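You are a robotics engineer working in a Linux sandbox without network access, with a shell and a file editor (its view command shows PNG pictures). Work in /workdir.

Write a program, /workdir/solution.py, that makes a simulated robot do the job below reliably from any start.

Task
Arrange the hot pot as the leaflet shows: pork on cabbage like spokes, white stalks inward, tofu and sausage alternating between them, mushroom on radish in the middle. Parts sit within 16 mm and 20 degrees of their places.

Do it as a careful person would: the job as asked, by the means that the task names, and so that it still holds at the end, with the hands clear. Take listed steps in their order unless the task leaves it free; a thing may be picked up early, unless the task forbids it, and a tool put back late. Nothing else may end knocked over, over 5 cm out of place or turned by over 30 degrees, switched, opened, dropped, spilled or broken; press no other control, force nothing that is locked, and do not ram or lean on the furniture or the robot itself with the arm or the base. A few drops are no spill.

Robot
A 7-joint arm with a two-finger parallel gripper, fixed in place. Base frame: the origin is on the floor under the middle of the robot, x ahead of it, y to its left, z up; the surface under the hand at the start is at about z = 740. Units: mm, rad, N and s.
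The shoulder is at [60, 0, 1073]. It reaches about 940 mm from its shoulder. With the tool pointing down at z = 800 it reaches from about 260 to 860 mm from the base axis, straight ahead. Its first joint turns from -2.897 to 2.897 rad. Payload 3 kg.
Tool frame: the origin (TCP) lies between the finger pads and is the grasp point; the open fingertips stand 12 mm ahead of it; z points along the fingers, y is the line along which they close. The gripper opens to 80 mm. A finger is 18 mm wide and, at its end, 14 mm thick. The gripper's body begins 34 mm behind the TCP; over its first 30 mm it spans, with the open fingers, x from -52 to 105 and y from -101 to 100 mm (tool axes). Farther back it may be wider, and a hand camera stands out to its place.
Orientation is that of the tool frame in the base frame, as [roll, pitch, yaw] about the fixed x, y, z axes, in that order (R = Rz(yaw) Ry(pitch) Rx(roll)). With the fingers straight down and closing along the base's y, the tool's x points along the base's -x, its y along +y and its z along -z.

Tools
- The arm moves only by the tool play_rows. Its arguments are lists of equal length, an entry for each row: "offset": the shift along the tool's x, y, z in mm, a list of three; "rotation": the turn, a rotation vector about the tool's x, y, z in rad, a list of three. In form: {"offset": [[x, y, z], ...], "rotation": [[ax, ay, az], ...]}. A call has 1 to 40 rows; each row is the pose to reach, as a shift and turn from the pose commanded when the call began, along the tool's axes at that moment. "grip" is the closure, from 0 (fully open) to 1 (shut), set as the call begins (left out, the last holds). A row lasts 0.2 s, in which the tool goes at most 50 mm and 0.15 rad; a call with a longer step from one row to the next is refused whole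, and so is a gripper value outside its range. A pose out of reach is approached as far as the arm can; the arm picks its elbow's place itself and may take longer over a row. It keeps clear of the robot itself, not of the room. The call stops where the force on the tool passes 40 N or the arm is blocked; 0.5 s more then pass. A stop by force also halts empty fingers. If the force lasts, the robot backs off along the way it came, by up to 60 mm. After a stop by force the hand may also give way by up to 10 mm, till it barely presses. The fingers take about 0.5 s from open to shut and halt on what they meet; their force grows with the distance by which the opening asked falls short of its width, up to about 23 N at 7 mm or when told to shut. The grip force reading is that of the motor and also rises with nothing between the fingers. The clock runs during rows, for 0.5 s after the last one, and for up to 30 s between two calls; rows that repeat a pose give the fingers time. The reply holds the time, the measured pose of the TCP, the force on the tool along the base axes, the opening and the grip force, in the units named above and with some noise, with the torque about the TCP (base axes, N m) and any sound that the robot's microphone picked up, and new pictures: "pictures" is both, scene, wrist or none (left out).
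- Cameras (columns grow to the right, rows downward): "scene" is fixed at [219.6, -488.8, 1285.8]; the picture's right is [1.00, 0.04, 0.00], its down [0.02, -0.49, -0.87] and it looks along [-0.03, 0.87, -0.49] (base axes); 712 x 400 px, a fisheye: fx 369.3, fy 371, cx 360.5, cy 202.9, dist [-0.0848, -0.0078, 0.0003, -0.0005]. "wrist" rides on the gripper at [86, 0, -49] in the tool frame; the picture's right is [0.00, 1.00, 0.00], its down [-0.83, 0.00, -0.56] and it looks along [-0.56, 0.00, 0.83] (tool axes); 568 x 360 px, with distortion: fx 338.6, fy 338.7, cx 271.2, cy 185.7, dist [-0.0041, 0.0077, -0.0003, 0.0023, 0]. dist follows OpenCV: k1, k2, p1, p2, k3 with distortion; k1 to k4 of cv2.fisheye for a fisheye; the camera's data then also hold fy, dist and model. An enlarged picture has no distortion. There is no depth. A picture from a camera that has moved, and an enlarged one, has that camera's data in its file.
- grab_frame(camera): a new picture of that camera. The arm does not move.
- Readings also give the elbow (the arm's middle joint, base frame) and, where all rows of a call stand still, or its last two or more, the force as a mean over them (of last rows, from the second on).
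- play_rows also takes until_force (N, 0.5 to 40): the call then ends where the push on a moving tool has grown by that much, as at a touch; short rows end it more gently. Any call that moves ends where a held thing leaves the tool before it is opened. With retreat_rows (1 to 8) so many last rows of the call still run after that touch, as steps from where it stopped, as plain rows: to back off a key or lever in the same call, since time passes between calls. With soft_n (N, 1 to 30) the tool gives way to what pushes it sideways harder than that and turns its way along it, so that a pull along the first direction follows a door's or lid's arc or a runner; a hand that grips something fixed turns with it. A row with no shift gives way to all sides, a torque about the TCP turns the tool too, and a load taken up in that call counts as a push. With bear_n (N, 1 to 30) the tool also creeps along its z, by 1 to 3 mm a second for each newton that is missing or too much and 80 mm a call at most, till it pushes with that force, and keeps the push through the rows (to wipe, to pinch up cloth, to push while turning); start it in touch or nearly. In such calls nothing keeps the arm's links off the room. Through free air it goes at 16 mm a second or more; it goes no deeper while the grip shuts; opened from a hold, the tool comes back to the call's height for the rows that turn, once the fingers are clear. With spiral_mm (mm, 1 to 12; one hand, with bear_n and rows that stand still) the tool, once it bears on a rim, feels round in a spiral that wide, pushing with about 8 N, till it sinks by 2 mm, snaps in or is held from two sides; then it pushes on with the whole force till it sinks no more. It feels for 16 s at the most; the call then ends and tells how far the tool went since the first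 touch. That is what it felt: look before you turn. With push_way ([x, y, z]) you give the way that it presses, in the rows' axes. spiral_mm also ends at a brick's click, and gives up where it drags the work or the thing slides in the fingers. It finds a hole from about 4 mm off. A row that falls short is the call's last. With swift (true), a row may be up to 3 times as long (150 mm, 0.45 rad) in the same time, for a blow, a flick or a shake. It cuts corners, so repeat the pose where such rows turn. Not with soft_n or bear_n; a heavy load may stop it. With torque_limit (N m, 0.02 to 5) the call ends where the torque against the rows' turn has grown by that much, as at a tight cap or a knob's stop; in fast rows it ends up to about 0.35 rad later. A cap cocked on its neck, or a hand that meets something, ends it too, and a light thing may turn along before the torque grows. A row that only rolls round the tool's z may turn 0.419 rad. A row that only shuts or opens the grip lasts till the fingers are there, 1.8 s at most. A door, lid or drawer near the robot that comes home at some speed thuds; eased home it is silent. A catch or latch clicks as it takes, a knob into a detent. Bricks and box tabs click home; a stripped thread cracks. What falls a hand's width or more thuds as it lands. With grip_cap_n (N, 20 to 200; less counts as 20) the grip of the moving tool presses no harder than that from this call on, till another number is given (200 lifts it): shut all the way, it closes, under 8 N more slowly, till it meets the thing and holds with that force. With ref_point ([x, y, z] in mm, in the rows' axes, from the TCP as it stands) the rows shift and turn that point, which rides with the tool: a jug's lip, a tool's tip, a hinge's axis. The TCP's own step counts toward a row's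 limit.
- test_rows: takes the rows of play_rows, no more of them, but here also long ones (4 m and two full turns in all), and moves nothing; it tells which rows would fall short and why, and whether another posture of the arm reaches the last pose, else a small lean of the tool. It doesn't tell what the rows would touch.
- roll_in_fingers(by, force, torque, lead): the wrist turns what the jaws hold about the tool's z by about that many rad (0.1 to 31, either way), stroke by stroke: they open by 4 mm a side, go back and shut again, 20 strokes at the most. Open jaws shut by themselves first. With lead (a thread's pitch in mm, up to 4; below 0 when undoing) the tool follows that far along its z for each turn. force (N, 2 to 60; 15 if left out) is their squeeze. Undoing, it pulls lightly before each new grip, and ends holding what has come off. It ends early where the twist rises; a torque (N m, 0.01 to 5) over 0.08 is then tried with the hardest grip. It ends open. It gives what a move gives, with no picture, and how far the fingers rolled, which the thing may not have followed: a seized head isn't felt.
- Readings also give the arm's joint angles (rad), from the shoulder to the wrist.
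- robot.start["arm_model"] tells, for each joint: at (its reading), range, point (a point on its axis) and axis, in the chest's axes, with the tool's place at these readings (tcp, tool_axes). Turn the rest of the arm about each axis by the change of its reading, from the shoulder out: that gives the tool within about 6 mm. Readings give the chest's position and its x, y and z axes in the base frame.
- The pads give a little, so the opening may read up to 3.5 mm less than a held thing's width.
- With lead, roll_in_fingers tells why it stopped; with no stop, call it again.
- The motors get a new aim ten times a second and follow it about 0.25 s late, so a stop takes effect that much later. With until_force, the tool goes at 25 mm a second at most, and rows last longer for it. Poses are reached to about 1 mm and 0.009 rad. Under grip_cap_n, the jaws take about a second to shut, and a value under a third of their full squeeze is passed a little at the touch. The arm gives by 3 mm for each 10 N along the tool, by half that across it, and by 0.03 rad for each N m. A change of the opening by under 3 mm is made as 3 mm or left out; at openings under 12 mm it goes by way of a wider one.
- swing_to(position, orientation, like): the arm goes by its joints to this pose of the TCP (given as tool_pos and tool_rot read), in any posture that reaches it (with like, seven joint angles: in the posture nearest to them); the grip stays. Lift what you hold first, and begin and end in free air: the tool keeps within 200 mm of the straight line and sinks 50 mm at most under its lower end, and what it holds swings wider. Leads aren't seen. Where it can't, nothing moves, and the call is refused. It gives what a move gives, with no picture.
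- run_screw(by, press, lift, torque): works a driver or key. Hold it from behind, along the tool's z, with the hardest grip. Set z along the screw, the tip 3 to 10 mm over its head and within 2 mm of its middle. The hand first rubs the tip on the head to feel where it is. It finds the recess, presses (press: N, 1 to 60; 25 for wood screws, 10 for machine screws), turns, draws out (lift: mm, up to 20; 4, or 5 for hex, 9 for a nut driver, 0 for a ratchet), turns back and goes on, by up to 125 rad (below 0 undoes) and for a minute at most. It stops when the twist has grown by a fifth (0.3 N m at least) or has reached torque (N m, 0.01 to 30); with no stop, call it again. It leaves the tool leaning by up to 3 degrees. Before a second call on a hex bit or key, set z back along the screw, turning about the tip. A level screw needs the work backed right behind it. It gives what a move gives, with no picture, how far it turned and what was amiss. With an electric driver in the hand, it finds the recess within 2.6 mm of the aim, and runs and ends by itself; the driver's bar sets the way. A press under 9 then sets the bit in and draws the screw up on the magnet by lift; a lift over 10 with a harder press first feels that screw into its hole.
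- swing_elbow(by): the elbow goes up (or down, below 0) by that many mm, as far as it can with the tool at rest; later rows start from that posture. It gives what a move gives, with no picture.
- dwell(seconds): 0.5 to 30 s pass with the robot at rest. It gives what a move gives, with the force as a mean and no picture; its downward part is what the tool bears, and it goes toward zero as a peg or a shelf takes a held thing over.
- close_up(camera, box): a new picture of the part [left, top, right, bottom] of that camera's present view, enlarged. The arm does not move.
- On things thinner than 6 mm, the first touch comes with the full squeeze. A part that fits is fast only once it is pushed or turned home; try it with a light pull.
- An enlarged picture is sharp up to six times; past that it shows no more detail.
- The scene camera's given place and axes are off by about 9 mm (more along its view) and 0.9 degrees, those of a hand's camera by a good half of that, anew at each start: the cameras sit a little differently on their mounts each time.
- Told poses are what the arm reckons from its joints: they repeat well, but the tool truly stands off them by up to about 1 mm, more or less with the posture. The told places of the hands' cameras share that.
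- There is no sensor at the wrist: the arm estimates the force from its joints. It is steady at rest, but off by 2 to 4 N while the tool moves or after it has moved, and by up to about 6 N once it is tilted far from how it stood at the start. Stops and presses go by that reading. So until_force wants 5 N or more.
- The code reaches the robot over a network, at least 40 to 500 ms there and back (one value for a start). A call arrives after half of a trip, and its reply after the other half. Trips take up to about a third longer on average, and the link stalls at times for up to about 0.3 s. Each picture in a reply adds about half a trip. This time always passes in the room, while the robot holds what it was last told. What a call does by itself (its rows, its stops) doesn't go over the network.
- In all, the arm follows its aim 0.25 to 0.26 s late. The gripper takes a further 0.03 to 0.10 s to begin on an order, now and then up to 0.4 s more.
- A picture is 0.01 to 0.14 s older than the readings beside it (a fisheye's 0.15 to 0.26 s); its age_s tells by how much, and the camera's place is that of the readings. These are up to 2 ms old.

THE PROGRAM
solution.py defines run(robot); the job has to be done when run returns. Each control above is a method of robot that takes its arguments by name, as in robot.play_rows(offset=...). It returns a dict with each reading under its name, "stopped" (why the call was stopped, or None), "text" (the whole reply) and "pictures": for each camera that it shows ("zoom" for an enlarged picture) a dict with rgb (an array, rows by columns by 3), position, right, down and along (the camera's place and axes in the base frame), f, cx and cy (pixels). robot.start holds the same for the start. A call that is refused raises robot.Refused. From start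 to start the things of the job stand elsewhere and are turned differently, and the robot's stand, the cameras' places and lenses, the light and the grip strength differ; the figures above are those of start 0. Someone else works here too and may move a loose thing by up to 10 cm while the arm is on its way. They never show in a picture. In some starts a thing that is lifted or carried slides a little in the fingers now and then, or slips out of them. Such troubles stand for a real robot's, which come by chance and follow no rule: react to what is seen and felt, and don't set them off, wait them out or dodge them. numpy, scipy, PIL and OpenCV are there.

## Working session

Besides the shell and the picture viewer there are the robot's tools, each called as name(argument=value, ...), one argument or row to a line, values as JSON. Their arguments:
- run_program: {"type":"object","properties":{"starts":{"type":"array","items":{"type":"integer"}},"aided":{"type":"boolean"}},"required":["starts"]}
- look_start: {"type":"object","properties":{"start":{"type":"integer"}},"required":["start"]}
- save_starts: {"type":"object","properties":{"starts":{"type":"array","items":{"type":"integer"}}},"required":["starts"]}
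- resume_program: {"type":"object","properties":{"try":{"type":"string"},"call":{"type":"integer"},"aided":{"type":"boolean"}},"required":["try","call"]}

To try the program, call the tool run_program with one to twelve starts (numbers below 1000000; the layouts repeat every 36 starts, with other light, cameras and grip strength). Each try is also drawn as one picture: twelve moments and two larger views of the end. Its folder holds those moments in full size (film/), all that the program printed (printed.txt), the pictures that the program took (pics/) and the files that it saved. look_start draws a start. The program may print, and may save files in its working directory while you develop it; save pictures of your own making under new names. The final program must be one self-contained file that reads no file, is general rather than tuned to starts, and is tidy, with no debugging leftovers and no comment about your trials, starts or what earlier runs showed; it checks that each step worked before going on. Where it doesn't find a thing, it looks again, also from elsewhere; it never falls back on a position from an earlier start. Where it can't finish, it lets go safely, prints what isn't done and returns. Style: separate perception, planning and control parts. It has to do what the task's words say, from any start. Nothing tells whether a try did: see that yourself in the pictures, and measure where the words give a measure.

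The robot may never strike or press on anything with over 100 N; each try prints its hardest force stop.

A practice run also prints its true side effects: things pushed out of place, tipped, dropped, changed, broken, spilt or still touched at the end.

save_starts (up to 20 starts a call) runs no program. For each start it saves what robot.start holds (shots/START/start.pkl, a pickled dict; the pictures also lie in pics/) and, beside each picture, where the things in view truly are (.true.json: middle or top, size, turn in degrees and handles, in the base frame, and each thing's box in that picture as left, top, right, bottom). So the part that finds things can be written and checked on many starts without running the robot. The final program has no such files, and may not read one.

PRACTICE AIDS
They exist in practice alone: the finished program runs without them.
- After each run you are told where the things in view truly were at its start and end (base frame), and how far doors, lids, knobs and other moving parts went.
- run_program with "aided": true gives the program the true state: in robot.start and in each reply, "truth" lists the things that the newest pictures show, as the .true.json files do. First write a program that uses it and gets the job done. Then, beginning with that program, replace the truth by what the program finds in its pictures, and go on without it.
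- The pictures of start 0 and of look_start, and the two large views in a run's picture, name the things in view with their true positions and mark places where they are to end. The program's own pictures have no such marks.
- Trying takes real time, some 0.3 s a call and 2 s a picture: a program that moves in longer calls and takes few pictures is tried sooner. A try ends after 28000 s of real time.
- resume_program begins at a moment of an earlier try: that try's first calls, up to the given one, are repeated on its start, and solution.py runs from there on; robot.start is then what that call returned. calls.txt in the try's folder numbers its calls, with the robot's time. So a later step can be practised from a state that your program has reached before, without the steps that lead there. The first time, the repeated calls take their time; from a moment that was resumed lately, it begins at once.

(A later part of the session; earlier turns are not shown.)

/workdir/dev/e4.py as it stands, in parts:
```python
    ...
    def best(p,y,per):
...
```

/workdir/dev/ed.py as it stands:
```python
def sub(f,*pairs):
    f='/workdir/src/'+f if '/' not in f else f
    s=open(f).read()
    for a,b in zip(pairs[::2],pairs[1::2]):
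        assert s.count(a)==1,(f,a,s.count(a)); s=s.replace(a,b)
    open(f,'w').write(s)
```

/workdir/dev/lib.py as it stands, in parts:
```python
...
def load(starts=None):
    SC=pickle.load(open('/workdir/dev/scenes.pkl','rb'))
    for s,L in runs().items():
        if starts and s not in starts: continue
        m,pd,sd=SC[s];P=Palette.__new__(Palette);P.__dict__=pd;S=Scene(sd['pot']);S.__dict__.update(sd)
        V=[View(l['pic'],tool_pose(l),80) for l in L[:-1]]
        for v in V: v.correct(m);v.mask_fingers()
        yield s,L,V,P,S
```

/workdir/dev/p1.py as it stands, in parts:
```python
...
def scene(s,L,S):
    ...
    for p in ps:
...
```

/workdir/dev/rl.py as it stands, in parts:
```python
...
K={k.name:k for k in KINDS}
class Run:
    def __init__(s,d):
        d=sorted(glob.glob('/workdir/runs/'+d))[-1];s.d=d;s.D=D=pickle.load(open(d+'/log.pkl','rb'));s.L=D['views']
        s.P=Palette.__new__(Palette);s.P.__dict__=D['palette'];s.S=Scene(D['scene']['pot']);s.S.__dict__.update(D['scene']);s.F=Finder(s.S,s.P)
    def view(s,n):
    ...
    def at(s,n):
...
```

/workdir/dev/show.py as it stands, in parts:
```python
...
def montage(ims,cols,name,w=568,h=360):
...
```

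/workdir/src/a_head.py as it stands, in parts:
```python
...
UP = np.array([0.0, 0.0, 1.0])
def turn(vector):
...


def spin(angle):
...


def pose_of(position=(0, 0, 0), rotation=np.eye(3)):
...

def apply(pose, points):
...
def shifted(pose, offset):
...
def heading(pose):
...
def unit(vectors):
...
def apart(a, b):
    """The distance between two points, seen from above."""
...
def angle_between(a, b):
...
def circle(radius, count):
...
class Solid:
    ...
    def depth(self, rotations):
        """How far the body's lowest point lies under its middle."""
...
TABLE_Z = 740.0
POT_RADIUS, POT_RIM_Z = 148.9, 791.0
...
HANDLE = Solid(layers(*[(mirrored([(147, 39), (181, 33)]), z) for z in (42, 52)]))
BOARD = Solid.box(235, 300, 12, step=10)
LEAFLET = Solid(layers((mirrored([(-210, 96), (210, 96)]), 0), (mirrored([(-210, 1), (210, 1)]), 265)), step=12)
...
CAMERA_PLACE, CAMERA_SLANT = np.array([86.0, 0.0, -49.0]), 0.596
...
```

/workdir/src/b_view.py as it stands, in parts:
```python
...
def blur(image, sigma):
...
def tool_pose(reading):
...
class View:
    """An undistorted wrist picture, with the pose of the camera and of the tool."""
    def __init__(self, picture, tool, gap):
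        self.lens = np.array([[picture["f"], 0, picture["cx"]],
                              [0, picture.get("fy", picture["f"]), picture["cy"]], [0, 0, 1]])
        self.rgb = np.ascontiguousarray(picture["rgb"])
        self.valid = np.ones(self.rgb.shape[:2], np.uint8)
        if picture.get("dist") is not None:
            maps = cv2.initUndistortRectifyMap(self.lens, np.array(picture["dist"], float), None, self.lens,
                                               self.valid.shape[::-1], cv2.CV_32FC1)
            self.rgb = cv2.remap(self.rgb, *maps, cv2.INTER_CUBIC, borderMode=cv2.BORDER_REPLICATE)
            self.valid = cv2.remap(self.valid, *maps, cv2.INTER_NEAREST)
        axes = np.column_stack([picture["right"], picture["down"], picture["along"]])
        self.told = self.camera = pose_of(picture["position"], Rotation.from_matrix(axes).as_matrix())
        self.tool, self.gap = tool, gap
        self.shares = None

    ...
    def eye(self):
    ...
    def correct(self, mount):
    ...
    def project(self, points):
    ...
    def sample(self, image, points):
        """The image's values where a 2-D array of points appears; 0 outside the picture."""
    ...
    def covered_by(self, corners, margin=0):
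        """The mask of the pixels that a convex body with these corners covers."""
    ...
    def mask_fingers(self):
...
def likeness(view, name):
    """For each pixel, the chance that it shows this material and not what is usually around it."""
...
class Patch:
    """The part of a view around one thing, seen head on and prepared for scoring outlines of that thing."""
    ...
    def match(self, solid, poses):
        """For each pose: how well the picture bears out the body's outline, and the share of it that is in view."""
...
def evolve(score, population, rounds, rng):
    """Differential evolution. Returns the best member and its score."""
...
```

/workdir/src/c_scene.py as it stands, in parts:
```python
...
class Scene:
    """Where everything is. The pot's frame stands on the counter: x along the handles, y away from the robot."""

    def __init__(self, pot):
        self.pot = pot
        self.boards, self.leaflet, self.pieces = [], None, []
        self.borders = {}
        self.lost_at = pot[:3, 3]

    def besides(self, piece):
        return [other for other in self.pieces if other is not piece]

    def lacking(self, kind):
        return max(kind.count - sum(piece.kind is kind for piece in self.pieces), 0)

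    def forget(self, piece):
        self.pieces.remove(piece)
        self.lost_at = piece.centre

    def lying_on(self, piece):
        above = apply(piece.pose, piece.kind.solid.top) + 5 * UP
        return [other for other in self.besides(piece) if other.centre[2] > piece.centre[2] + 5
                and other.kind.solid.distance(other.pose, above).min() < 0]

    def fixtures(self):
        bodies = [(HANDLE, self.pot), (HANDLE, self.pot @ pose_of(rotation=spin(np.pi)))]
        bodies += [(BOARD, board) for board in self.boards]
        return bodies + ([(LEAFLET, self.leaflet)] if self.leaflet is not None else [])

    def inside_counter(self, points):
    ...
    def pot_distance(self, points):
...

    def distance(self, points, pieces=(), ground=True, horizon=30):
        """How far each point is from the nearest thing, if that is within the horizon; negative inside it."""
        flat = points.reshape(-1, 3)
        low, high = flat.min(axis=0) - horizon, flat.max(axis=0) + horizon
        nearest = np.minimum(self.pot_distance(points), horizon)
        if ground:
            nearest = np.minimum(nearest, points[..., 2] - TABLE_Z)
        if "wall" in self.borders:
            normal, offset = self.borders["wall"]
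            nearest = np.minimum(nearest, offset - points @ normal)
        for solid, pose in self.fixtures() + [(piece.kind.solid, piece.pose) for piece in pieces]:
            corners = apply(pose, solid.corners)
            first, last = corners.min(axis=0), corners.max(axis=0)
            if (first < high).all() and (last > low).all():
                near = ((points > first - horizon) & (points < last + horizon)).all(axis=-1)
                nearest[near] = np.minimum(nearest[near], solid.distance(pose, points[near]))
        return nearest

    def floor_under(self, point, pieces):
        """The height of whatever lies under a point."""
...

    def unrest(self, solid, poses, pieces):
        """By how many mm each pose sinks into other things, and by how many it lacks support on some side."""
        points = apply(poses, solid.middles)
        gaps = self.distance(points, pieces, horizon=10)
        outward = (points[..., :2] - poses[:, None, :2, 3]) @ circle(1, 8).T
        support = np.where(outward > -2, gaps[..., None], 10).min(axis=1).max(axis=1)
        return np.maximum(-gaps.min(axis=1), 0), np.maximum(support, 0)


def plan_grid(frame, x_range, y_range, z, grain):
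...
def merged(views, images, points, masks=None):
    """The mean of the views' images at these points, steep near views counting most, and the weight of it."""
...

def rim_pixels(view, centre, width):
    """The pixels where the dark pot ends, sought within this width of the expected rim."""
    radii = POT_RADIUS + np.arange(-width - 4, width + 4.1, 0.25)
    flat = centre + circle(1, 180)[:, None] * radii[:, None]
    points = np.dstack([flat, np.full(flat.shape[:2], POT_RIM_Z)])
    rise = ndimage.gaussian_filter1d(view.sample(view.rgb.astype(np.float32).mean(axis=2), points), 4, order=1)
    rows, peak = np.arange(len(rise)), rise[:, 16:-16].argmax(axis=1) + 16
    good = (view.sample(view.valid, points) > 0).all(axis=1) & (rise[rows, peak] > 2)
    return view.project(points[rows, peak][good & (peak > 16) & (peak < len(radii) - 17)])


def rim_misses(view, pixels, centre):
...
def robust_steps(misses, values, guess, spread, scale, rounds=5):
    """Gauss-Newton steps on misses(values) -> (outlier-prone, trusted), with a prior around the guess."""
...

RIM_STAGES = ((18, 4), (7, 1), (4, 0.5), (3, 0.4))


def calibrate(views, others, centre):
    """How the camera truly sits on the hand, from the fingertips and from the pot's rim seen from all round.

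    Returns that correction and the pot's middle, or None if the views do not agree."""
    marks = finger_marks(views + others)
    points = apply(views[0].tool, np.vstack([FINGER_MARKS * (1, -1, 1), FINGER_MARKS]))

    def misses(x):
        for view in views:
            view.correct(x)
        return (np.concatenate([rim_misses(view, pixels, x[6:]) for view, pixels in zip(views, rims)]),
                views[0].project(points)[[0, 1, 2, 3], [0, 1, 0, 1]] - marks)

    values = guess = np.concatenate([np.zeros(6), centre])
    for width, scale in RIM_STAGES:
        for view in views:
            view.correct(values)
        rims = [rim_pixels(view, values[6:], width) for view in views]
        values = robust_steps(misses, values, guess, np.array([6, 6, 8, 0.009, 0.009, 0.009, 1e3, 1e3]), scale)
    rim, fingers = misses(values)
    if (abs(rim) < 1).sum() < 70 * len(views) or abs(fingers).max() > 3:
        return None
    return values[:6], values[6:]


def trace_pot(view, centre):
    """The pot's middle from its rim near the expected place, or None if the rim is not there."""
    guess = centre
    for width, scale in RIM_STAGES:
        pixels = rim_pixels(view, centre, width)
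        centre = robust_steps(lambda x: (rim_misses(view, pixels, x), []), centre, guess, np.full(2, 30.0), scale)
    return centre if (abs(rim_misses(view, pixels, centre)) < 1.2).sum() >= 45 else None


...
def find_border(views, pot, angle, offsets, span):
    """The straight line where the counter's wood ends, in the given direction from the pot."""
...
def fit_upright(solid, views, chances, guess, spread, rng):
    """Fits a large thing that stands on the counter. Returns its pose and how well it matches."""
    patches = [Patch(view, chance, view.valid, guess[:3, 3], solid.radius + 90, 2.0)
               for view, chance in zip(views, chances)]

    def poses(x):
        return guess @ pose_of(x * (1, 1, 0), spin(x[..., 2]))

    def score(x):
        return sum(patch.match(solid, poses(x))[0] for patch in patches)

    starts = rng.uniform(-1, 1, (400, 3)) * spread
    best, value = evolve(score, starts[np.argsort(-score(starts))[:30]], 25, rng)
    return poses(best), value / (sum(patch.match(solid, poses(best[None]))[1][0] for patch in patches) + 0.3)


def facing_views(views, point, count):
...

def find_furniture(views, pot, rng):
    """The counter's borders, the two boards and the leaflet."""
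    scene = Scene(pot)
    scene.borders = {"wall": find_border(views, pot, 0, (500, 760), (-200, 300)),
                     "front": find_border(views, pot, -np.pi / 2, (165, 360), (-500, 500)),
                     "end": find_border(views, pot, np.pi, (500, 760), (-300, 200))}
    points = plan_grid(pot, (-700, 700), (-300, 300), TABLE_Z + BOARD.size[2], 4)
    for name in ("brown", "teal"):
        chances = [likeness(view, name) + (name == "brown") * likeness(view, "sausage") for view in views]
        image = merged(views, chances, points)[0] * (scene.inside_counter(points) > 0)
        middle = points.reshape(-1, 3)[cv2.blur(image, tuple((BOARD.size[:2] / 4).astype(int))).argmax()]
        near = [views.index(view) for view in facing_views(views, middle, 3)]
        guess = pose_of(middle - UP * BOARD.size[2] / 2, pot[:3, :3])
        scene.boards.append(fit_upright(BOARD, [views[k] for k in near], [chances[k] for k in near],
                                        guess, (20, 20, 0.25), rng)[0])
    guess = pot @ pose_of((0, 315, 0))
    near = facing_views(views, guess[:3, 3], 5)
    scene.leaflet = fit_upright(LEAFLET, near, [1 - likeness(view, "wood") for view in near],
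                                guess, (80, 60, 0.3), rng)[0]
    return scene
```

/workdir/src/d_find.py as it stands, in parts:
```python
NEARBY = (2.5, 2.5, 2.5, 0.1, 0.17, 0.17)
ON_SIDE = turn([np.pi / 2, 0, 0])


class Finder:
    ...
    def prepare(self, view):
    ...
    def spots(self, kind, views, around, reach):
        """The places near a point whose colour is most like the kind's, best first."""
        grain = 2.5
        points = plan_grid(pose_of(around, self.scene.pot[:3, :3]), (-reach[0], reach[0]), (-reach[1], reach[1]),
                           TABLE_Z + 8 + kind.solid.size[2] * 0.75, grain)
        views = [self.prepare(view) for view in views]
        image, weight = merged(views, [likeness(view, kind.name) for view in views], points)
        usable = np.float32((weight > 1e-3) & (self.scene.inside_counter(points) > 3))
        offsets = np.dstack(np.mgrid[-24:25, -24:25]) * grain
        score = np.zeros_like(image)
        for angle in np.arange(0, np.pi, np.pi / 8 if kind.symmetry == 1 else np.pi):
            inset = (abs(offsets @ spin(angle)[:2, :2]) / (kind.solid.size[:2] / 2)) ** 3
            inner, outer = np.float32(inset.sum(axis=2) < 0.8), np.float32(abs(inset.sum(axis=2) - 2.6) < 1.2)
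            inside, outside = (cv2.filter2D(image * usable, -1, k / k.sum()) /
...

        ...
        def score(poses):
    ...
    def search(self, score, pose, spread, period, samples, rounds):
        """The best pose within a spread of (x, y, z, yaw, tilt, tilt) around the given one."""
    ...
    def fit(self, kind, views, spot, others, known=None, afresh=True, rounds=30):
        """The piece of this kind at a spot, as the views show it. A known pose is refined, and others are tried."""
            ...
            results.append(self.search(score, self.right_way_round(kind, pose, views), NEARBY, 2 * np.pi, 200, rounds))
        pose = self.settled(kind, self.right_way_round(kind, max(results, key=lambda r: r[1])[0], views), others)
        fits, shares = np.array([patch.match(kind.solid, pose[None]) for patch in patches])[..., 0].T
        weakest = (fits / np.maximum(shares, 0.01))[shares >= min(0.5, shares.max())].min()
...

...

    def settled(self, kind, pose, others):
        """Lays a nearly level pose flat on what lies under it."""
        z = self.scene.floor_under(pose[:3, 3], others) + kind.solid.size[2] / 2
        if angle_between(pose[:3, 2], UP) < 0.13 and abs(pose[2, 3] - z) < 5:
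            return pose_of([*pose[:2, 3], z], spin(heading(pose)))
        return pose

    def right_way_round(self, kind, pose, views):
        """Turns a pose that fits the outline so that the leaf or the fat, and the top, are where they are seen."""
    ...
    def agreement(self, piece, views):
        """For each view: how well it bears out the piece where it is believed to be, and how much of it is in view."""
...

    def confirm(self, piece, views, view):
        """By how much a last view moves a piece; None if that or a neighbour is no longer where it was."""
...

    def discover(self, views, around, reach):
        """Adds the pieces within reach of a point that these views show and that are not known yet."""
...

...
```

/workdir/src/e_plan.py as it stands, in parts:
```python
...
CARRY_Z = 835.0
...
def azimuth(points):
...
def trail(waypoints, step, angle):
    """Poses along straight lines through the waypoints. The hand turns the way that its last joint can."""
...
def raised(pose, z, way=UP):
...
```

```bash
cd /workdir; cp -r src dev/src_v1
cat > src/f_control.py <<'E'


# ======================================================================================================
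# Control
# ======================================================================================================

class Setback(Exception):
    """A step did not work out."""


def pose_gap(pose, others):
    """By how many mm the hand at one pose is off other poses."""
    marks = [(0, 0, 0), (40, 0, 0), (0, 40, 0)]
    return np.linalg.norm(apply(pose, marks) - apply(others, marks), axis=-1).max(axis=-1)


class Arm:
    """Moves the hand, works the fingers and takes pictures, and checks each time what came of it."""

    def __init__(self, robot):
        self.robot, self.reading = robot, robot.start
        self.mount = None
        self.asked = 80.0
        self.way_out = UP

    @property
    def pose(self):
        return tool_pose(self.reading)

    @property
    def squeezes(self):
        return self.reading["gripper_force"] > 0.5

    @property
    def elbow_sags(self):
        return abs(self.reading["joint angles"][2]) > 0.9

    def call(self, control, **arguments):
        try:
            self.reading = control(**arguments)
        except self.robot.Refused as refusal:
            raise Setback(f"a move was refused ({refusal})") from None

    def rows(self, poses):
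        steps = np.linalg.inv(self.pose) @ poses
        turns = [np.zeros(3)]
        for vector in Rotation.from_matrix(steps[:, :3, :3]).as_rotvec():
            alike = vector + np.outer((0, -2 * np.pi, 2 * np.pi), unit(vector))
            turns.append(alike[np.linalg.norm(alike - turns[-1], axis=1).argmin()])
        return {"offset": steps[:, :3, 3].tolist(), "rotation": np.array(turns[1:]).tolist()}

    def can_follow(self, route):
        try:
            return "would fall short" not in self.robot.test_rows(**self.rows(trail([self.pose, *route], 130, 0.6)))
        except self.robot.Refused:
            return False

    def play(self, route, step, **options):
        """Plays a route until it ends or something stops it. Returns the poses that are left."""
        poses = trail([self.pose, *route], step, 0.13)
        for first in range(0, len(poses), 20):
            batch = poses[first:first + 20]
            self.call(self.robot.play_rows, **self.rows(batch), **options)
            misses = pose_gap(self.pose, batch)
            if self.reading["stopped"] or misses[-1] > 15:
                return list(poses[first + misses.argmin():])
        return []

    def follow(self, route, opening=None, step=40, slack=10, check=None, **options):
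        """Goes along a route, setting the fingers on the way. Where a load stirs, it is checked before going on."""
        goal = route[-1]
        if opening is not None and opening != self.asked:
            self.asked, options["grip"] = opening, 1 - opening / 80
        for _ in range(10):
            route = self.play(route, step, **options)
            if not route or "left the tool" not in (self.reading["stopped"] or ""):
                break
            if check:
                check()
        if pose_gap(self.pose, goal) > slack:
            raise Setback(f"the hand ended {pose_gap(self.pose, goal):.0f} mm short ({self.reading['stopped']})")

    def descend(self, pose, way_out, slack, check=None):
        """Comes down to a pose slowly, and stops at a touch."""
        self.way_out = way_out
        self.follow([shifted(pose, 22 * way_out)], step=5, slack=8, check=check, until_force=7)
        self.follow([pose], step=3, slack=slack, check=check, until_force=7)

    def rise(self, check=None):
        """Goes back up the way the hand came down."""
        if self.pose[2, 3] < CARRY_Z - 10:
            self.follow([raised(self.pose, CARRY_Z, self.way_out)], step=15, check=check)

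    def stand(self, **options):
        self.call(self.robot.play_rows, offset=[[0, 0, 0]], rotation=[[0, 0, 0]], **options)

    def set_fingers(self, opening):
        self.asked = opening
        self.stand(grip=1 - opening / 80)

    def lift_elbow(self):
        """Moves near the base let the elbow sink to one side. Undoing that needs free air all round."""
        self.call(self.robot.swing_to, position=self.reading["tool_pos"], orientation=self.reading["tool_rot"],
                  like=[float(azimuth(self.pose[:3, 3])), 0, 0, 2.1, 0, 1, 0])

    def view(self):
        self.stand(pictures="wrist")
        view = View(self.reading["pictures"]["wrist"], self.pose, self.reading["finger_gap"])
        if self.mount is not None:
            view.correct(self.mount)
            view.mask_fingers()
        return view
E
python3 - <<'E'
import sys;sys.path.insert(0,'dev')
from ed import sub
sub('b_view.py','''        self.told = self.camera = pose_of(picture["position"], Rotation.from_matrix(axes).as_matrix())''',
'''        self.told = self.camera = pose_of(apply(tool, [CAMERA_PLACE])[0], Rotation.from_matrix(axes).as_matrix())''')
sub('c_scene.py','''    """Where everything is. The pot's frame stands on the counter: x along the handles, y away from the robot."""

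    def __init__(self, pot):
        self.pot = pot
        self.boards, self.leaflet, self.pieces = [], None, []
        self.borders = {}
        self.lost_at = pot[:3, 3]
''','''    """Where everything is. The pot's frame stands on the counter: x along the handles, y away from the robot."""

    def __init__(self, pot, borders):
        self.pot, self.counter, self.borders = pot, pot, borders
        self.boards, self.leaflet, self.pieces = [], None, []
        self.lost_at = pot[:3, 3]

    def move_pot(self, pot):
        """Takes a new pose of the pot. If it has moved, so has what lies in it."""
        if apart(pot[:3, 3], self.pot[:3, 3]) > 4 or angle_between(pot[:3, 0], self.pot[:3, 0]) > 0.05:
            for piece in filter(self.in_pot, self.pieces):
                piece.pose = pot @ np.linalg.inv(self.pot) @ piece.pose
        self.pot = pot

    def in_pot(self, piece):
        return apart(piece.centre, self.pot[:3, 3]) < POT_RADIUS
''',
'''        return max(kind.count - sum(piece.kind is kind for piece in self.pieces), 0)''',
'''        """How many pieces of a kind are still to be found. One that can't be taken may not be a real one."""
        return max(kind.count - sum(piece.kind is kind and piece.setbacks < 5 for piece in self.pieces), 0)''',
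'''        bodies = [(HANDLE, self.pot), (HANDLE, self.pot @ pose_of(rotation=spin(np.pi)))]
        bodies += [(BOARD, board) for board in self.boards]
        return bodies + ([(LEAFLET, self.leaflet)] if self.leaflet is not None else [])
''','''        return [(HANDLE, self.pot), (HANDLE, self.pot @ pose_of(rotation=spin(np.pi))), (LEAFLET, self.leaflet),
                *[(BOARD, board) for board in self.boards]]
''',
'''    def distance(self, points, pieces=(), ground=True, horizon=30):''','''    def distance(self, points, pieces=(), horizon=30):''',
'''        nearest = np.minimum(self.pot_distance(points), horizon)
        if ground:
            nearest = np.minimum(nearest, points[..., 2] - TABLE_Z)
        if "wall" in self.borders:
            normal, offset = self.borders["wall"]
            nearest = np.minimum(nearest, offset - points @ normal)
''','''        normal, offset = self.borders["wall"]
        nearest = np.minimum(self.pot_distance(points), points[..., 2] - TABLE_Z)
        nearest = np.minimum(np.minimum(nearest, offset - points @ normal), horizon)
''',
'''    def unrest(self, solid''','''    def lowered(self, piece, pose):
        """The pose that a piece comes to when it is let go in another."""
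        rest = self.floor_under(pose[:3, 3], self.besides(piece)) + piece.kind.solid.depth(pose)
        return shifted(pose, UP * min(rest + 1 - pose[2, 3], 0))

    def unrest(self, solid''',
'''def rim_pixels(view, centre, width):
    """The pixels where the dark pot ends, sought within this width of the expected rim."""
''','''def rim_pixels(view, centre, width):
    """The pixels where the dark pot ends, within this width of the expected rim, and at how many it was sought."""
''',
'''    good = (view.sample(view.valid, points) > 0).all(axis=1) & (rise[rows, peak] > 2)
    return view.project(points[rows, peak][good & (peak > 16) & (peak < len(radii) - 17)])
''','''    seen = (view.sample(view.valid, points) > 0).all(axis=1)
    good = seen & (rise[rows, peak] > 2) & (peak > 16) & (peak < len(radii) - 17)
    return view.project(points[rows, peak][good]), seen.sum()
''',
'''        rims = [rim_pixels(view, values[6:], width) for view in views]''','''        rims = [rim_pixels(view, values[6:], width)[0] for view in views]''',
'''RIM_STAGES = ((18, 4), (7, 1), (4, 0.5), (3, 0.4))


''','',
'''in RIM_STAGES:
        for view in views:''','''in ((18, 4), (7, 1), (4, 0.5), (3, 0.4)):
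        for view in views:''',
'''def trace_pot(view, centre):
    """The pot's middle from its rim near the expected place, or None if the rim is not there."""
    guess = centre
    for width, scale in RIM_STAGES:
        pixels = rim_pixels(view, centre, width)
        centre = robust_steps(lambda x: (rim_misses(view, pixels, x), []), centre, guess, np.full(2, 30.0), scale)
    return centre if (abs(rim_misses(view, pixels, centre)) < 1.2).sum() >= 45 else None
''','''def pot_has_moved(view, pot):
    """Whether a view that should show a good part of the pot's rim does not show it there."""
    pixels, sought = rim_pixels(view, pot[:2, 3], 5)
    return sought >= 16 and (abs(rim_misses(view, pixels, pot[:2, 3])) < 3).sum() < 0.3 * sought
''')
s=open('src/c_scene.py').read()
i=s.index('def find_furniture')
s=s[:i]+'''def find_borders(views, pot):
    return {"wall": find_border(views, pot, 0, (500, 760), (-200, 300)),
            "front": find_border(views, pot, -np.pi / 2, (165, 360), (-500, 500)),
            "end": find_border(views, pot, np.pi, (500, 760), (-300, 200))}


def find_board(views, scene, colour, rng):
    points = plan_grid(scene.counter, (-700, 700), (-300, 300), TABLE_Z + BOARD.size[2], 4)
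    chances = [likeness(view, colour) + (colour == "brown") * likeness(view, "sausage") for view in views]
    image = merged(views, chances, points)[0] * (scene.inside_counter(points) > 0)
    middle = points.reshape(-1, 3)[cv2.blur(image, tuple((BOARD.size[:2] / 4).astype(int))).argmax()]
    near = [views.index(view) for view in facing_views(views, middle, 3)]
    guess = pose_of(middle - UP * BOARD.size[2] / 2, scene.counter[:3, :3])
    return fit_upright(BOARD, [views[k] for k in near], [chances[k] for k in near], guess, (20, 20, 0.25), rng)


def find_leaflet(views, scene, rng):
    guess = scene.counter @ pose_of((0, 315, 0))
    near = facing_views(views, guess[:3, 3], 5)
    return fit_upright(LEAFLET, near, [1 - likeness(view, "wood") for view in near], guess, (80, 60, 0.3), rng)
'''
open('src/c_scene.py','w').write(s)
sub('c_scene.py','''    """Fits a large thing that stands on the counter. Returns its pose and how well it matches."""''','''    """The pose of a large thing that stands on the counter."""''',
'''    best, value = evolve(score, starts[np.argsort(-score(starts))[:30]], 25, rng)
    return poses(best), value / (sum(patch.match(solid, poses(best[None]))[1][0] for patch in patches) + 0.3)
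''','''    return poses(evolve(score, starts[np.argsort(-score(starts))[:30]], 25, rng)[0])
''')
sub('d_find.py','''pose_of(around, self.scene.pot[:3, :3])''','''pose_of(around, self.scene.counter[:3, :3])''',
'''        pose = self.settled(kind, self.right_way_round(kind, max(results, key=lambda r: r[1])[0], views), others)
''','''        pose, value = max(results, key=lambda result: result[1])
        pose = self.right_way_round(kind, pose, views)
        if angle_between(pose[:3, 2], UP) < 0.3:
            level = pose_of([*pose[:2, 3], self.scene.floor_under(pose[:3, 3], others) + half[2]], spin(heading(pose)))
            level, level_value = self.search(score, level, (2, 2, 0, 0.06, 0, 0), 2 * np.pi, 100, 10)
            pose = level if level_value + LEVEL_BONUS > value else pose
''',
'''    def settled(self, kind, pose, others):
        """Lays a nearly level pose flat on what lies under it."""
        z = self.scene.floor_under(pose[:3, 3], others) + kind.solid.size[2] / 2
        if angle_between(pose[:3, 2], UP) < 0.13 and abs(pose[2, 3] - z) < 5:
            return pose_of([*pose[:2, 3], z], spin(heading(pose)))
        return pose

''','',
'''ON_SIDE = turn([np.pi / 2, 0, 0])
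''','''ON_SIDE = turn([np.pi / 2, 0, 0])
LEVEL_BONUS = 0.1
''')
sub('dev/lib.py',"S=Scene(sd['pot']);","S=Scene(sd['pot'],{});")
sub('dev/rl.py',"s.S=Scene(D['scene']['pot']);","s.S=Scene(D['scene']['pot'],{});")
E
cat dev/n1.py dev/s1.py | head -70
```

```text
from lib import *
from multiprocessing import Pool
FO=pickle.load(open('dev/found.pkl','rb'));K={k.name:k for k in KINDS};sub=eval(sys.argv[1])
def job(s0):
  out=[]
  for s,L,V,P,S in load([s0]):
    F=Finder(S,P);ps=[Piece(K[n],T,q) for n,T,q in FO[s]];ids=[i for i,l in enumerate(L) if l['tag']=='near'][::3]
    for i in ids:
        t=L[i]['thing'];k=KN.get(t['name'][:3])
        if not k: continue
        c=np.array(t['centre']);oth=[p for p in ps if np.linalg.norm(p.centre-c)>20];vs=[V[i+j] for j in sub];t0=time.time()
        p=F.fit(k,vs,c+F.rng.normal(size=3)*3,oth);d=p.centre-c
        dy=np.degrees(wrapped(heading(p.pose)-np.radians(t['yaw']),2*np.pi/k.symmetry)) if k.symmetry and t['tilt']<60 else 0
        out.append((s,k.name,d,dy,np.degrees(p.tilt),t['tilt'],p.quality,time.time()-t0,[crop(v,k.solid,p.pose,150) for v in vs]))
  return out
with Pool(2) as pool: O=sum(pool.map(job,list(FO)),[])
for n in('cabbage','pork','tofu','sausage'):
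    o=[x for x in O if x[1]==n];d=np.array([x[2] for x in o]);dt=np.array([x[4]-x[5] for x in o])
    print(n,len(o),'mean',d.mean(0),'sd',d.std(0),'yaw',np.median([abs(x[3]) for x in o]).round(1),'tilt',np.percentile(abs(dt),[50,90,100]),'q',np.percentile([x[6] for x in o],[0,10,50]),'t',np.mean([x[7] for x in o]).round(2))
bad=[x for x in O if np.linalg.norm(x[2])>3.5 or abs(x[3])>6 or abs(x[4]-x[5])>7]
for x in bad: print(x[0],x[1],x[2],int(x[3]),int(x[4]),x[5],round(x[6],2))
if bad: sheet([i for x in bad[:24] for i in x[8]],12)
from lib import *
R=runs();ims=[];out={};rng=np.random.default_rng(0)
for s,L in R.items():
    t0=time.time();V=[View(l['pic'],tool_pose(l),80) for l in L[:-1]];pot=[t for t in things(L) if t['name']=='shallow pot'][0]
    c0=[spot_pot(v) for v in V[:3]];c=c0[2]
    m,c=calibrate(V[2:6],V[:2]+V[6:11],c)
    for v in V: v.correct(m);v.mask_fingers()
    P=Palette(V[2:11]);T=pot_pose(V[2:6],P,c)
    for v in V[2:11]: P.classify(v)
    S=find_furniture(V[2:11],T,rng);I=np.linalg.inv(T);f=lambda X:np.r_[(I@X)[:2,3],np.degrees(heading(I@X))].round().astype(int)
    print(s,[None if x is None else int(np.linalg.norm(x-pot['centre'][:2])) for x in c0],(c-pot['centre'][:2]).round(1),round(np.degrees(heading(T))-pot['yaw'],1),[(int(o-n@T[:3,3]),int(np.degrees(np.arctan2(*(n@T[:3,:3])[1::-1])))) for n,o in S.borders.values()],*[f(b) for b in S.boards],f(S.leaflet),round(time.time()-t0,1))
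    out[s]=(m,P.__dict__,S.__dict__)
    for i in(7,9):
        im=V[i].rgb.copy()
        for so,X in S.fixtures(): draw(im,V[i],so,X)
        for n,o in S.borders.values():
            d=np.cross(UP,n);p0=T[:3,3]+n*(o-n@T[:3,3])
            for k in range(-600,600,25):
                q=V[i].project(p0+d*k)
                if abs(q).max()<2000: cv2.circle(im,tuple(q.astype(int)),2,(0,0,255),-1)
        ims.append(im)
pickle.dump(out,open('dev/scenes.pkl','wb'));montage(ims,5,'dev/m.png',380,240)
```

```bash
cd /workdir; export OMP_NUM_THREADS=1 OPENBLAS_NUM_THREADS=1
python3 - <<'E'
import sys;sys.path.insert(0,'dev')
from ed import sub
sub('dev/s1.py',"S=find_furniture(V[2:11],T,rng);","S=Scene(T,find_borders(V[2:11],T));S.boards=[find_board(V[2:11],S,c_,rng) for c_ in('brown','teal')];S.leaflet=find_leaflet(V[2:11],S,rng);")
E
time python3 dev/s1.py | cut -c1-200; time python3 dev/n1.py "[0,1]"
```

```text
1 [6, 10, 5] [-0.3  0.4] -0.2 [(594, 0), (202, -90), (603, 180)] [-335   17    3] [335 -16   5] [  3 314   2] 2.6
2 [7, 10, 3] [-0.4  0.1] -0.2 [(597, 0), (202, -90), (600, 180)] [-333  -11    2] [331  -9   0] [ 16 327  -1] 2.4
3 [25, 18, 8] [-0.3 -0.6] -0.2 [(600, 0), (205, -89), (597, -179)] [-336  -26   -3] [334  -9   0] [  2 327  15] 2.3
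5 [29, 33, 15] [-0.6 -1. ] -0.2 [(591, -1), (208, -91), (609, 178)] [-353  -14   -5] [323 -25  -2] [  2 344   1] 2.4
6 [10, 13, 6] [ 0.2 -0.3] -0.2 [(600, 0), (205, -89), (600, 180)] [-370  -21    6] [331  -8   1] [-38 341   7] 2.4
7 [11, 14, 7] [-0.8  1. ] -0.2 [(606, 0), (199, -91), (594, 180)] [-326   -3    0] [341  -9  -2] [ 28 356  12] 2.3
12 [None, None, 1] [0.9 0.7] 0.4 [(591, 2), (208, -88), (606, -178)] [-338  -24    2] [324  -4   2] [ 10 302   8] 2.3
13 [15, 12, 6] [ 0.5 -0.2] -0.2 [(597, 0), (202, -90), (600, 180)] [-331  -14    0] [330  -9   0] [-20 338   9] 2.4
14 [27, 24, 5] [-1.4  0.7] -0.0 [(597, 2), (202, -87), (603, -177)] [-361  -11    0] [329  11   3] [-49 326  -2] 2.3
15 [None, None, 10] [-1.1  1.7] 0.3 [(597, -1), (238, -91), (603, 179)] [-322  -43   -1] [324 -51  -1] [ -1 293   6] 2.5
16 [5, 13, 10] [-0.9  0.7] 0.3 [(597, 0), (205, -89), (600, 180)] [-344  -26   -4] [330 -12   0] [-37 319  -6] 2.4
17 [3, 14, 6] [0.5 0.2] 0.5 [(609, 0), (184, -88), (591, -178)] [-321    0    1] [357  30   3] [ -6 354  -1] 2.3
18 [2, 4, 0] [ 0.7 -0.5] 0.2 [(600, -1), (202, -90), (600, 180)] [-342  -20    1] [331 -10   0] [-49 305  -7] 2.4
19 [3, 1, 0] [-0.3  0.1] 0.1 [(606, 2), (232, -88), (597, -178)] [-330  -54    3] [338 -26   2] [-37 313   2] 2.3
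20 [33, 16, 14] [0.2 0.4] 0.3 [(597, -3), (208, -92), (603, 177)] [-344   -1   -3] [327 -33  -3] [-11 329 -11] 2.3
21 [5, 8, 0] [-0.3 -0.2] -0.2 [(594, 1), (184, -89), (606, -179)] [-344   22   -1] [326  15   1] [-26 365   6] 2.4
cabbage 30 mean [0.19 0.34 0.13] sd [1.04 0.76 0.62] yaw 0.6 tilt [0.   1.88 5.22] q [0.96 1.03 1.05] t 0.37
pork 25 mean [0.51 0.17 0.08] sd [0.97 0.69 0.66] yaw 1.3 tilt [0.   4.03 5.28] q [0.64 0.77 0.95] t 0.33
tofu 29 mean [0.7  0.2  0.04] sd [0.92 0.98 0.48] yaw 0.7 tilt [0.78 2.41 3.6 ] q [0.92 0.99 1.08] t 0.37
sausage 18 mean [-0.38  0.5  -0.2 ] sd [0.8  0.62 0.56] yaw 0.0 tilt [0.   2.75 6.65] q [0.63 0.66 0.76] t 0.36
13 tofu [ 4.38 -0.23 -1.24] 0 24 25 1.1
15 pork [-3.59  0.59  2.72] -176 23 22 0.64
real	0m39.481s
user	0m39.815s
sys	0m1.206s

real	0m21.644s
user	0m38.157s
sys	0m2.165s
```

```bash
cd /workdir; export OMP_NUM_THREADS=1 OPENBLAS_NUM_THREADS=1
python3 - <<'E'
import sys;sys.path.insert(0,'dev')
from ed import sub
s=open('src/d_find.py').read()
i=s.index('    def confirm(');j=s.index('    def discover(')
s=s[:i]+'''    def has_moved(self, piece, view):
        """Whether a view that should show a piece does not show it where it was."""
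        if not piece.seen_closely or self.scene.lying_on(piece):
            return False
        (fit,), (share,) = self.agreement(piece, [view])
        return share > 0.6 and fit < 0.45 * piece.quality

    def refine(self, piece, views):
        """By how much these views shift a piece sideways."""
        found = self.fit(piece.kind, views, piece.centre, self.scene.besides(piece), piece.pose, afresh=False)
        return (found.centre - piece.centre) * (1, 1, 0)

    def in_hand(self, kind, view, grasp):
        """The grasp that a view shows on the piece that should be in the fingers, or None if it is not there."""
        held = np.linalg.inv(grasp)
        patch = Patch(self.prepare(view), likeness(view, kind.name), view.valid,
                      (view.tool @ held)[:3, 3], kind.solid.radius + 20, 0.4)
        spread = np.array([2.0, 1.0, 4.0, 0.15])

        def slid(x):
            return pose_of(x[..., :3], turn(x[..., 3:] * (0, 1, 0))) @ held

        def score(x):
            fits, shares = patch.match(kind.solid, view.tool @ slid(x))
            return fits / np.maximum(shares, 0.2) - 0.02 * ((x / spread) ** 2).sum(axis=1)

        starts = self.rng.normal(size=(300, 4)) * spread * 1.3
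        best, value = evolve(score, starts[np.argsort(-score(starts))[:24]], 20, self.rng)
        self.dbg = best, value, score(np.zeros((1, 4)))[0], patch.match(kind.solid, view.tool @ slid(best[None]))[1][0]
        return np.linalg.inv(slid(best)) if value > 0.3 else None

'''+s[j:]
open('src/d_find.py','w').write(s)
E
cat > dev/t4.py <<'E'
from rl import *
ims=[]
for d in sys.argv[1:]:
  R=Run(d)
  for n,l in enumerate(R.L):
    if l['by']!='lay': continue
    k,G,put=l['move'];v=R.view(n);R.at(n);g=R.F.in_hand(K[k],v,G);a=R.F.dbg
    m=n-1;v2=R.view(m);v2.gap=l['gap'];v2.mask_fingers();R.F.in_hand(K[k],v2,G);b=R.F.dbg
    v.valid[v.covered_by(apply(v.tool@np.linalg.inv(G),K[k].solid.corners),8)]=0
    px,so=rim_pixels(v,R.S.pot[:2,3],5);hit=(abs(rim_misses(v,px,R.S.pot[:2,3]))<3).sum()
    sh=[pot_has_moved(v,shifted(R.S.pot,np.r_[c,0])) for c in circle(40,8)]
    print(d[-1],n,k[:3],a[0],'%.2f (%.2f) sh %.2f | neg %.2f | rim %d/%d det %d'%(a[1],a[2],a[3],b[1],hit,so,sum(sh)))
E
python3 dev/t4.py 011_start1 011_start3
```

```text
1 26 rad [ 0.38  1.06 -2.09 -0.13] 1.31 (0.85) sh 0.39 | neg -0.06 | rim 0/4 det 0
1 32 cab [-2.83  0.78 -0.46 -0.11] 0.96 (0.39) sh 0.45 | neg 0.12 | rim 11/23 det 8
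1 38 cab [-3.08  0.2  -1.45 -0.12] 0.74 (0.16) sh 0.42 | neg 0.14 | rim 0/12 det 4
1 44 cab [-2.6   0.83 -0.06 -0.1 ] 0.61 (0.26) sh 0.46 | neg 0.24 | rim 11/12 det 3
1 50 cab [-2.57  1.15  2.26 -0.07] 0.94 (0.55) sh 0.55 | neg 0.13 | rim 22/22 det 7
1 56 cab [-1.04  1.02  1.26 -0.14] 0.99 (0.60) sh 0.47 | neg 0.17 | rim 9/24 det 8
1 64 cab [-2.96  0.64 -2.08 -0.15] 0.68 (0.34) sh 0.54 | neg -0.01 | rim 21/32 det 6
1 70 sau [-0.39 -0.03 -1.29 -0.07] 0.94 (0.43) sh 0.35 | neg 0.06 | rim 23/23 det 5
1 76 sau [-1.03  1.94 -0.24 -0.07] 1.02 (0.50) sh 0.34 | neg 0.02 | rim 23/23 det 8
1 88 sau [ 0.06 -0.36 -2.57 -0.04] 1.04 (0.44) sh 0.35 | neg 0.02 | rim 21/23 det 8
1 94 tof [-1.27 -0.11 -0.08 -0.02] 1.03 (0.62) sh 0.40 | neg -0.04 | rim 22/23 det 4
1 103 tof [-1.15 -0.13  0.28 -0.1 ] 1.20 (0.56) sh 0.38 | neg 0.09 | rim 21/22 det 6
1 109 tof [-1.25  0.9   0.43 -0.02] 0.54 (0.38) sh 0.49 | neg 0.04 | rim 16/63 det 8
1 118 mus [ 0.61  0.37 -2.4  -0.1 ] 1.02 (0.40) sh 0.37 | neg 0.11 | rim 0/3 det 0
1 124 por [-1.13 -0.17  0.46 -0.13] 0.53 (0.41) sh 0.39 | neg 0.11 | rim 18/21 det 6
1 130 por [-0.98 -0.22  0.08 -0.08] 0.54 (0.44) sh 0.40 | neg 0.18 | rim 21/21 det 5
1 136 por [-2.14  0.36  1.4  -0.18] 0.84 (0.64) sh 0.40 | neg 0.03 | rim 21/21 det 6
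1 142 por [-1.15 -1.13 -2.36 -0.06] 0.59 (0.06) sh 0.40 | neg 0.03 | rim 19/21 det 5
1 163 por [-1.93  1.8   0.21 -0.06] 0.54 (0.32) sh 0.51 | neg 0.38 | rim 0/0 det 0
1 169 por [ 0.4   0.92  2.66 -0.24] 0.65 (0.22) sh 0.64 | neg 0.02 | rim 2/2 det 5
1 175 sau [-1.37  0.89 -0.23 -0.11] 1.03 (0.40) sh 0.36 | neg 0.14 | rim 0/0 det 0
1 181 sau [-0.85  0.8  -1.61 -0.03] 0.90 (0.51) sh 0.42 | neg -0.01 | rim 18/23 det 5
1 190 sau [-0.6   0.83 -1.41 -0.16] 1.01 (0.43) sh 0.40 | neg 0.32 | rim 3/8 det 0
1 199 por [-1.68 -0.37 -0.63 -0.11] 0.49 (0.14) sh 0.39 | neg 0.27 | rim 0/8 det 0
1 205 sau [-0.43  1.14 -2.13 -0.1 ] 1.04 (0.49) sh 0.38 | neg 0.01 | rim 18/24 det 5
1 211 por [-0.49 -0.19 -0.58  0.08] 0.49 (0.29) sh 0.42 | neg 0.08 | rim 18/21 det 6
1 217 por [-0.71 -0.18 -2.07  0.15] 0.54 (0.12) sh 0.43 | neg -0.02 | rim 0/0 det 0
1 223 por [-1.39  1.87 -3.19 -0.17] 0.53 (0.11) sh 0.38 | neg 0.03 | rim 0/0 det 0
1 229 por [-2.19  1.6  -1.67 -0.12] 0.48 (0.11) sh 0.40 | neg 0.03 | rim 0/0 det 0
1 235 por [-2.02  1.28 -0.43 -0.03] 0.41 (0.18) sh 0.42 | neg 0.04 | rim 0/0 det 0
1 244 sau [ 1.73  0.97 -2.16 -0.13] 1.09 (0.60) sh 0.39 | neg 0.15 | rim 0/0 det 0
1 250 sau [-0.35 -0.11 -0.42 -0.17] 0.92 (0.26) sh 0.38 | neg 0.01 | rim 20/22 det 6
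1 256 por [-2.83  1.51 -1.58 -0.15] 0.41 (0.16) sh 0.39 | neg 0.03 | rim 0/0 det 0
3 14 rad [-0.02  0.06 -0.35  0.03] 1.22 (1.04) sh 0.39 | neg 0.02 | rim 2/5 det 0
3 23 cab [1.92 0.87 0.48 0.16] 0.82 (0.64) sh 0.52 | neg 0.07 | rim 18/31 det 6
3 29 cab [-1.07 -1.54  0.51 -0.08] 0.75 (0.37) sh 0.46 | neg 0.20 | rim 0/10 det 3
3 35 cab [ 0.02  0.88 -0.16 -0.12] 0.70 (0.31) sh 0.48 | neg 0.19 | rim 9/15 det 4
3 44 cab [-1.2  -0.07  0.55 -0.08] 0.91 (0.68) sh 0.46 | neg 0.23 | rim 23/23 det 7
3 50 cab [-0.34  0.03  0.75 -0.16] 0.85 (0.41) sh 0.45 | neg 0.17 | rim 3/24 det 8
3 56 cab [-0.3   0.42 -0.02  0.12] 0.55 (0.44) sh 0.51 | neg 0.05 | rim 20/33 det 6
3 62 sau [-0.47 -0.83 -1.4  -0.08] 0.79 (0.28) sh 0.34 | neg 0.07 | rim 22/22 det 3
3 68 sau [-0.85  1.21  1.38 -0.04] 0.89 (0.51) sh 0.35 | neg 0.12 | rim 21/22 det 7
3 76 sau [-0.13  0.21 -0.93 -0.02] 0.43 (0.18) sh 0.23 | neg 0.17 | rim 0/0 det 0
3 82 sau [-0.17 -0.66 -0.15 -0.15] 0.89 (0.54) sh 0.35 | neg 0.14 | rim 15/22 det 6
3 88 tof [-0.16 -0.12 -1.14 -0.01] 0.87 (0.63) sh 0.40 | neg 0.06 | rim 20/21 det 5
3 94 tof [-0.92  0.98 -0.18 -0.01] 1.12 (0.56) sh 0.39 | neg -0.02 | rim 20/21 det 5
3 102 tof [ 0.07  0.46  0.31 -0.01] 1.23 (1.16) sh 0.27 | neg 0.72 | rim 0/0 det 0
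3 108 tof [0.11 0.13 0.78 0.02] 1.28 (0.68) sh 0.26 | neg 0.61 | rim 0/0 det 0
3 114 tof [-0.27 -0.17  0.27  0.03] 0.79 (0.74) sh 0.41 | neg 0.01 | rim 19/21 det 6
3 123 mus [ 0.45  1.01 -3.01 -0.15] 0.88 (0.26) sh 0.32 | neg 0.05 | rim 1/5 det 2
3 132 por [-1.62 -0.25  0.57 -0.18] 0.62 (0.27) sh 0.39 | neg 0.47 | rim 18/21 det 5
3 138 por [-0.9   1.64 -0.29  0.04] 0.49 (0.15) sh 0.30 | neg -0.04 | rim 1/10 det 3
3 144 por [ 0.6   0.8   1.47 -0.02] 0.53 (0.32) sh 0.56 | neg -0.06 | rim 23/24 det 5
3 156 por [-0.29 -0.53  5.31  0.03] 0.81 (0.32) sh 0.78 | neg 0.04 | rim 19/21 det 5
3 162 por [-0.89  0.93  0.08 -0.13] 0.61 (0.36) sh 0.63 | neg 0.00 | rim 0/0 det 5
3 171 por [0.86 0.31 3.95 0.06] 0.62 (0.20) sh 0.78 | neg 0.18 | rim 4/20 det 7
```

```bash
cd /workdir; export OMP_NUM_THREADS=1 OPENBLAS_NUM_THREADS=1
cat > dev/t5.py <<'E'
from rl import *
def stat(v,pot):
    out=circle(1,120);c=pot[:2,3]
    pts=np.array([np.column_stack([c+out*r,np.full(120,POT_RIM_Z)]) for r in (POT_RADIUS-7,POT_RADIUS+7)])
    seen=(v.sample(v.valid,pts)>0).all(0)&(((pts[0,:,:2]-v.eye[:2])*out).sum(1)>0)
    a,b=v.sample(blur(likeness(v,'pot'),1.5),pts)
    return seen.sum(),((a-b)[seen]>0.3).mean() if seen.any() else 1
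ims=[];res=[]
for d in sys.argv[1:]:
  R=Run(d)
  for n,l in enumerate(R.L):
    if n<11 or l['by'] not in('lay','look'): continue
    v=R.F.prepare(R.view(n))
    if l['by']=='lay':
        k,G,put=l['move'];v.valid[v.covered_by(apply(v.tool@np.linalg.inv(G),K[k].solid.corners),8)]=0
    s,f=stat(v,R.S.pot);sh=[stat(v,shifted(R.S.pot,np.r_[c,0])) for c in circle(30,8)]
    res.append((l['by']=='lay',apart(v.tool[:3,3],R.S.pot[:3,3])<250,s,f,np.mean([a>=8 and b<.4 for a,b in sh])))
    if s>=8 and f<.6: print(d[-1],n,l['by'],s,round(f,2));ims.append(np.hstack([v.rgb,np.uint8(np.dstack([likeness(v,'pot')*255]*3))]))
res=np.array(res)
for lay in(0,1):
    r=res[(res[:,0]==lay)&(res[:,1]==1)];print(lay,len(r),'seen',np.percentile(r[:,2],[10,50]),'det',r[:,4].mean())
if ims: montage(ims[:12],3,'dev/m.png',460,146)
E
python3 dev/t5.py 011_start1 011_start3
```

```text
3 146 look 63 0.59
0 120 seen [12.8 38. ] det 0.8697916666666666
1 43 seen [ 3. 14.] det 0.5988372093023255
```

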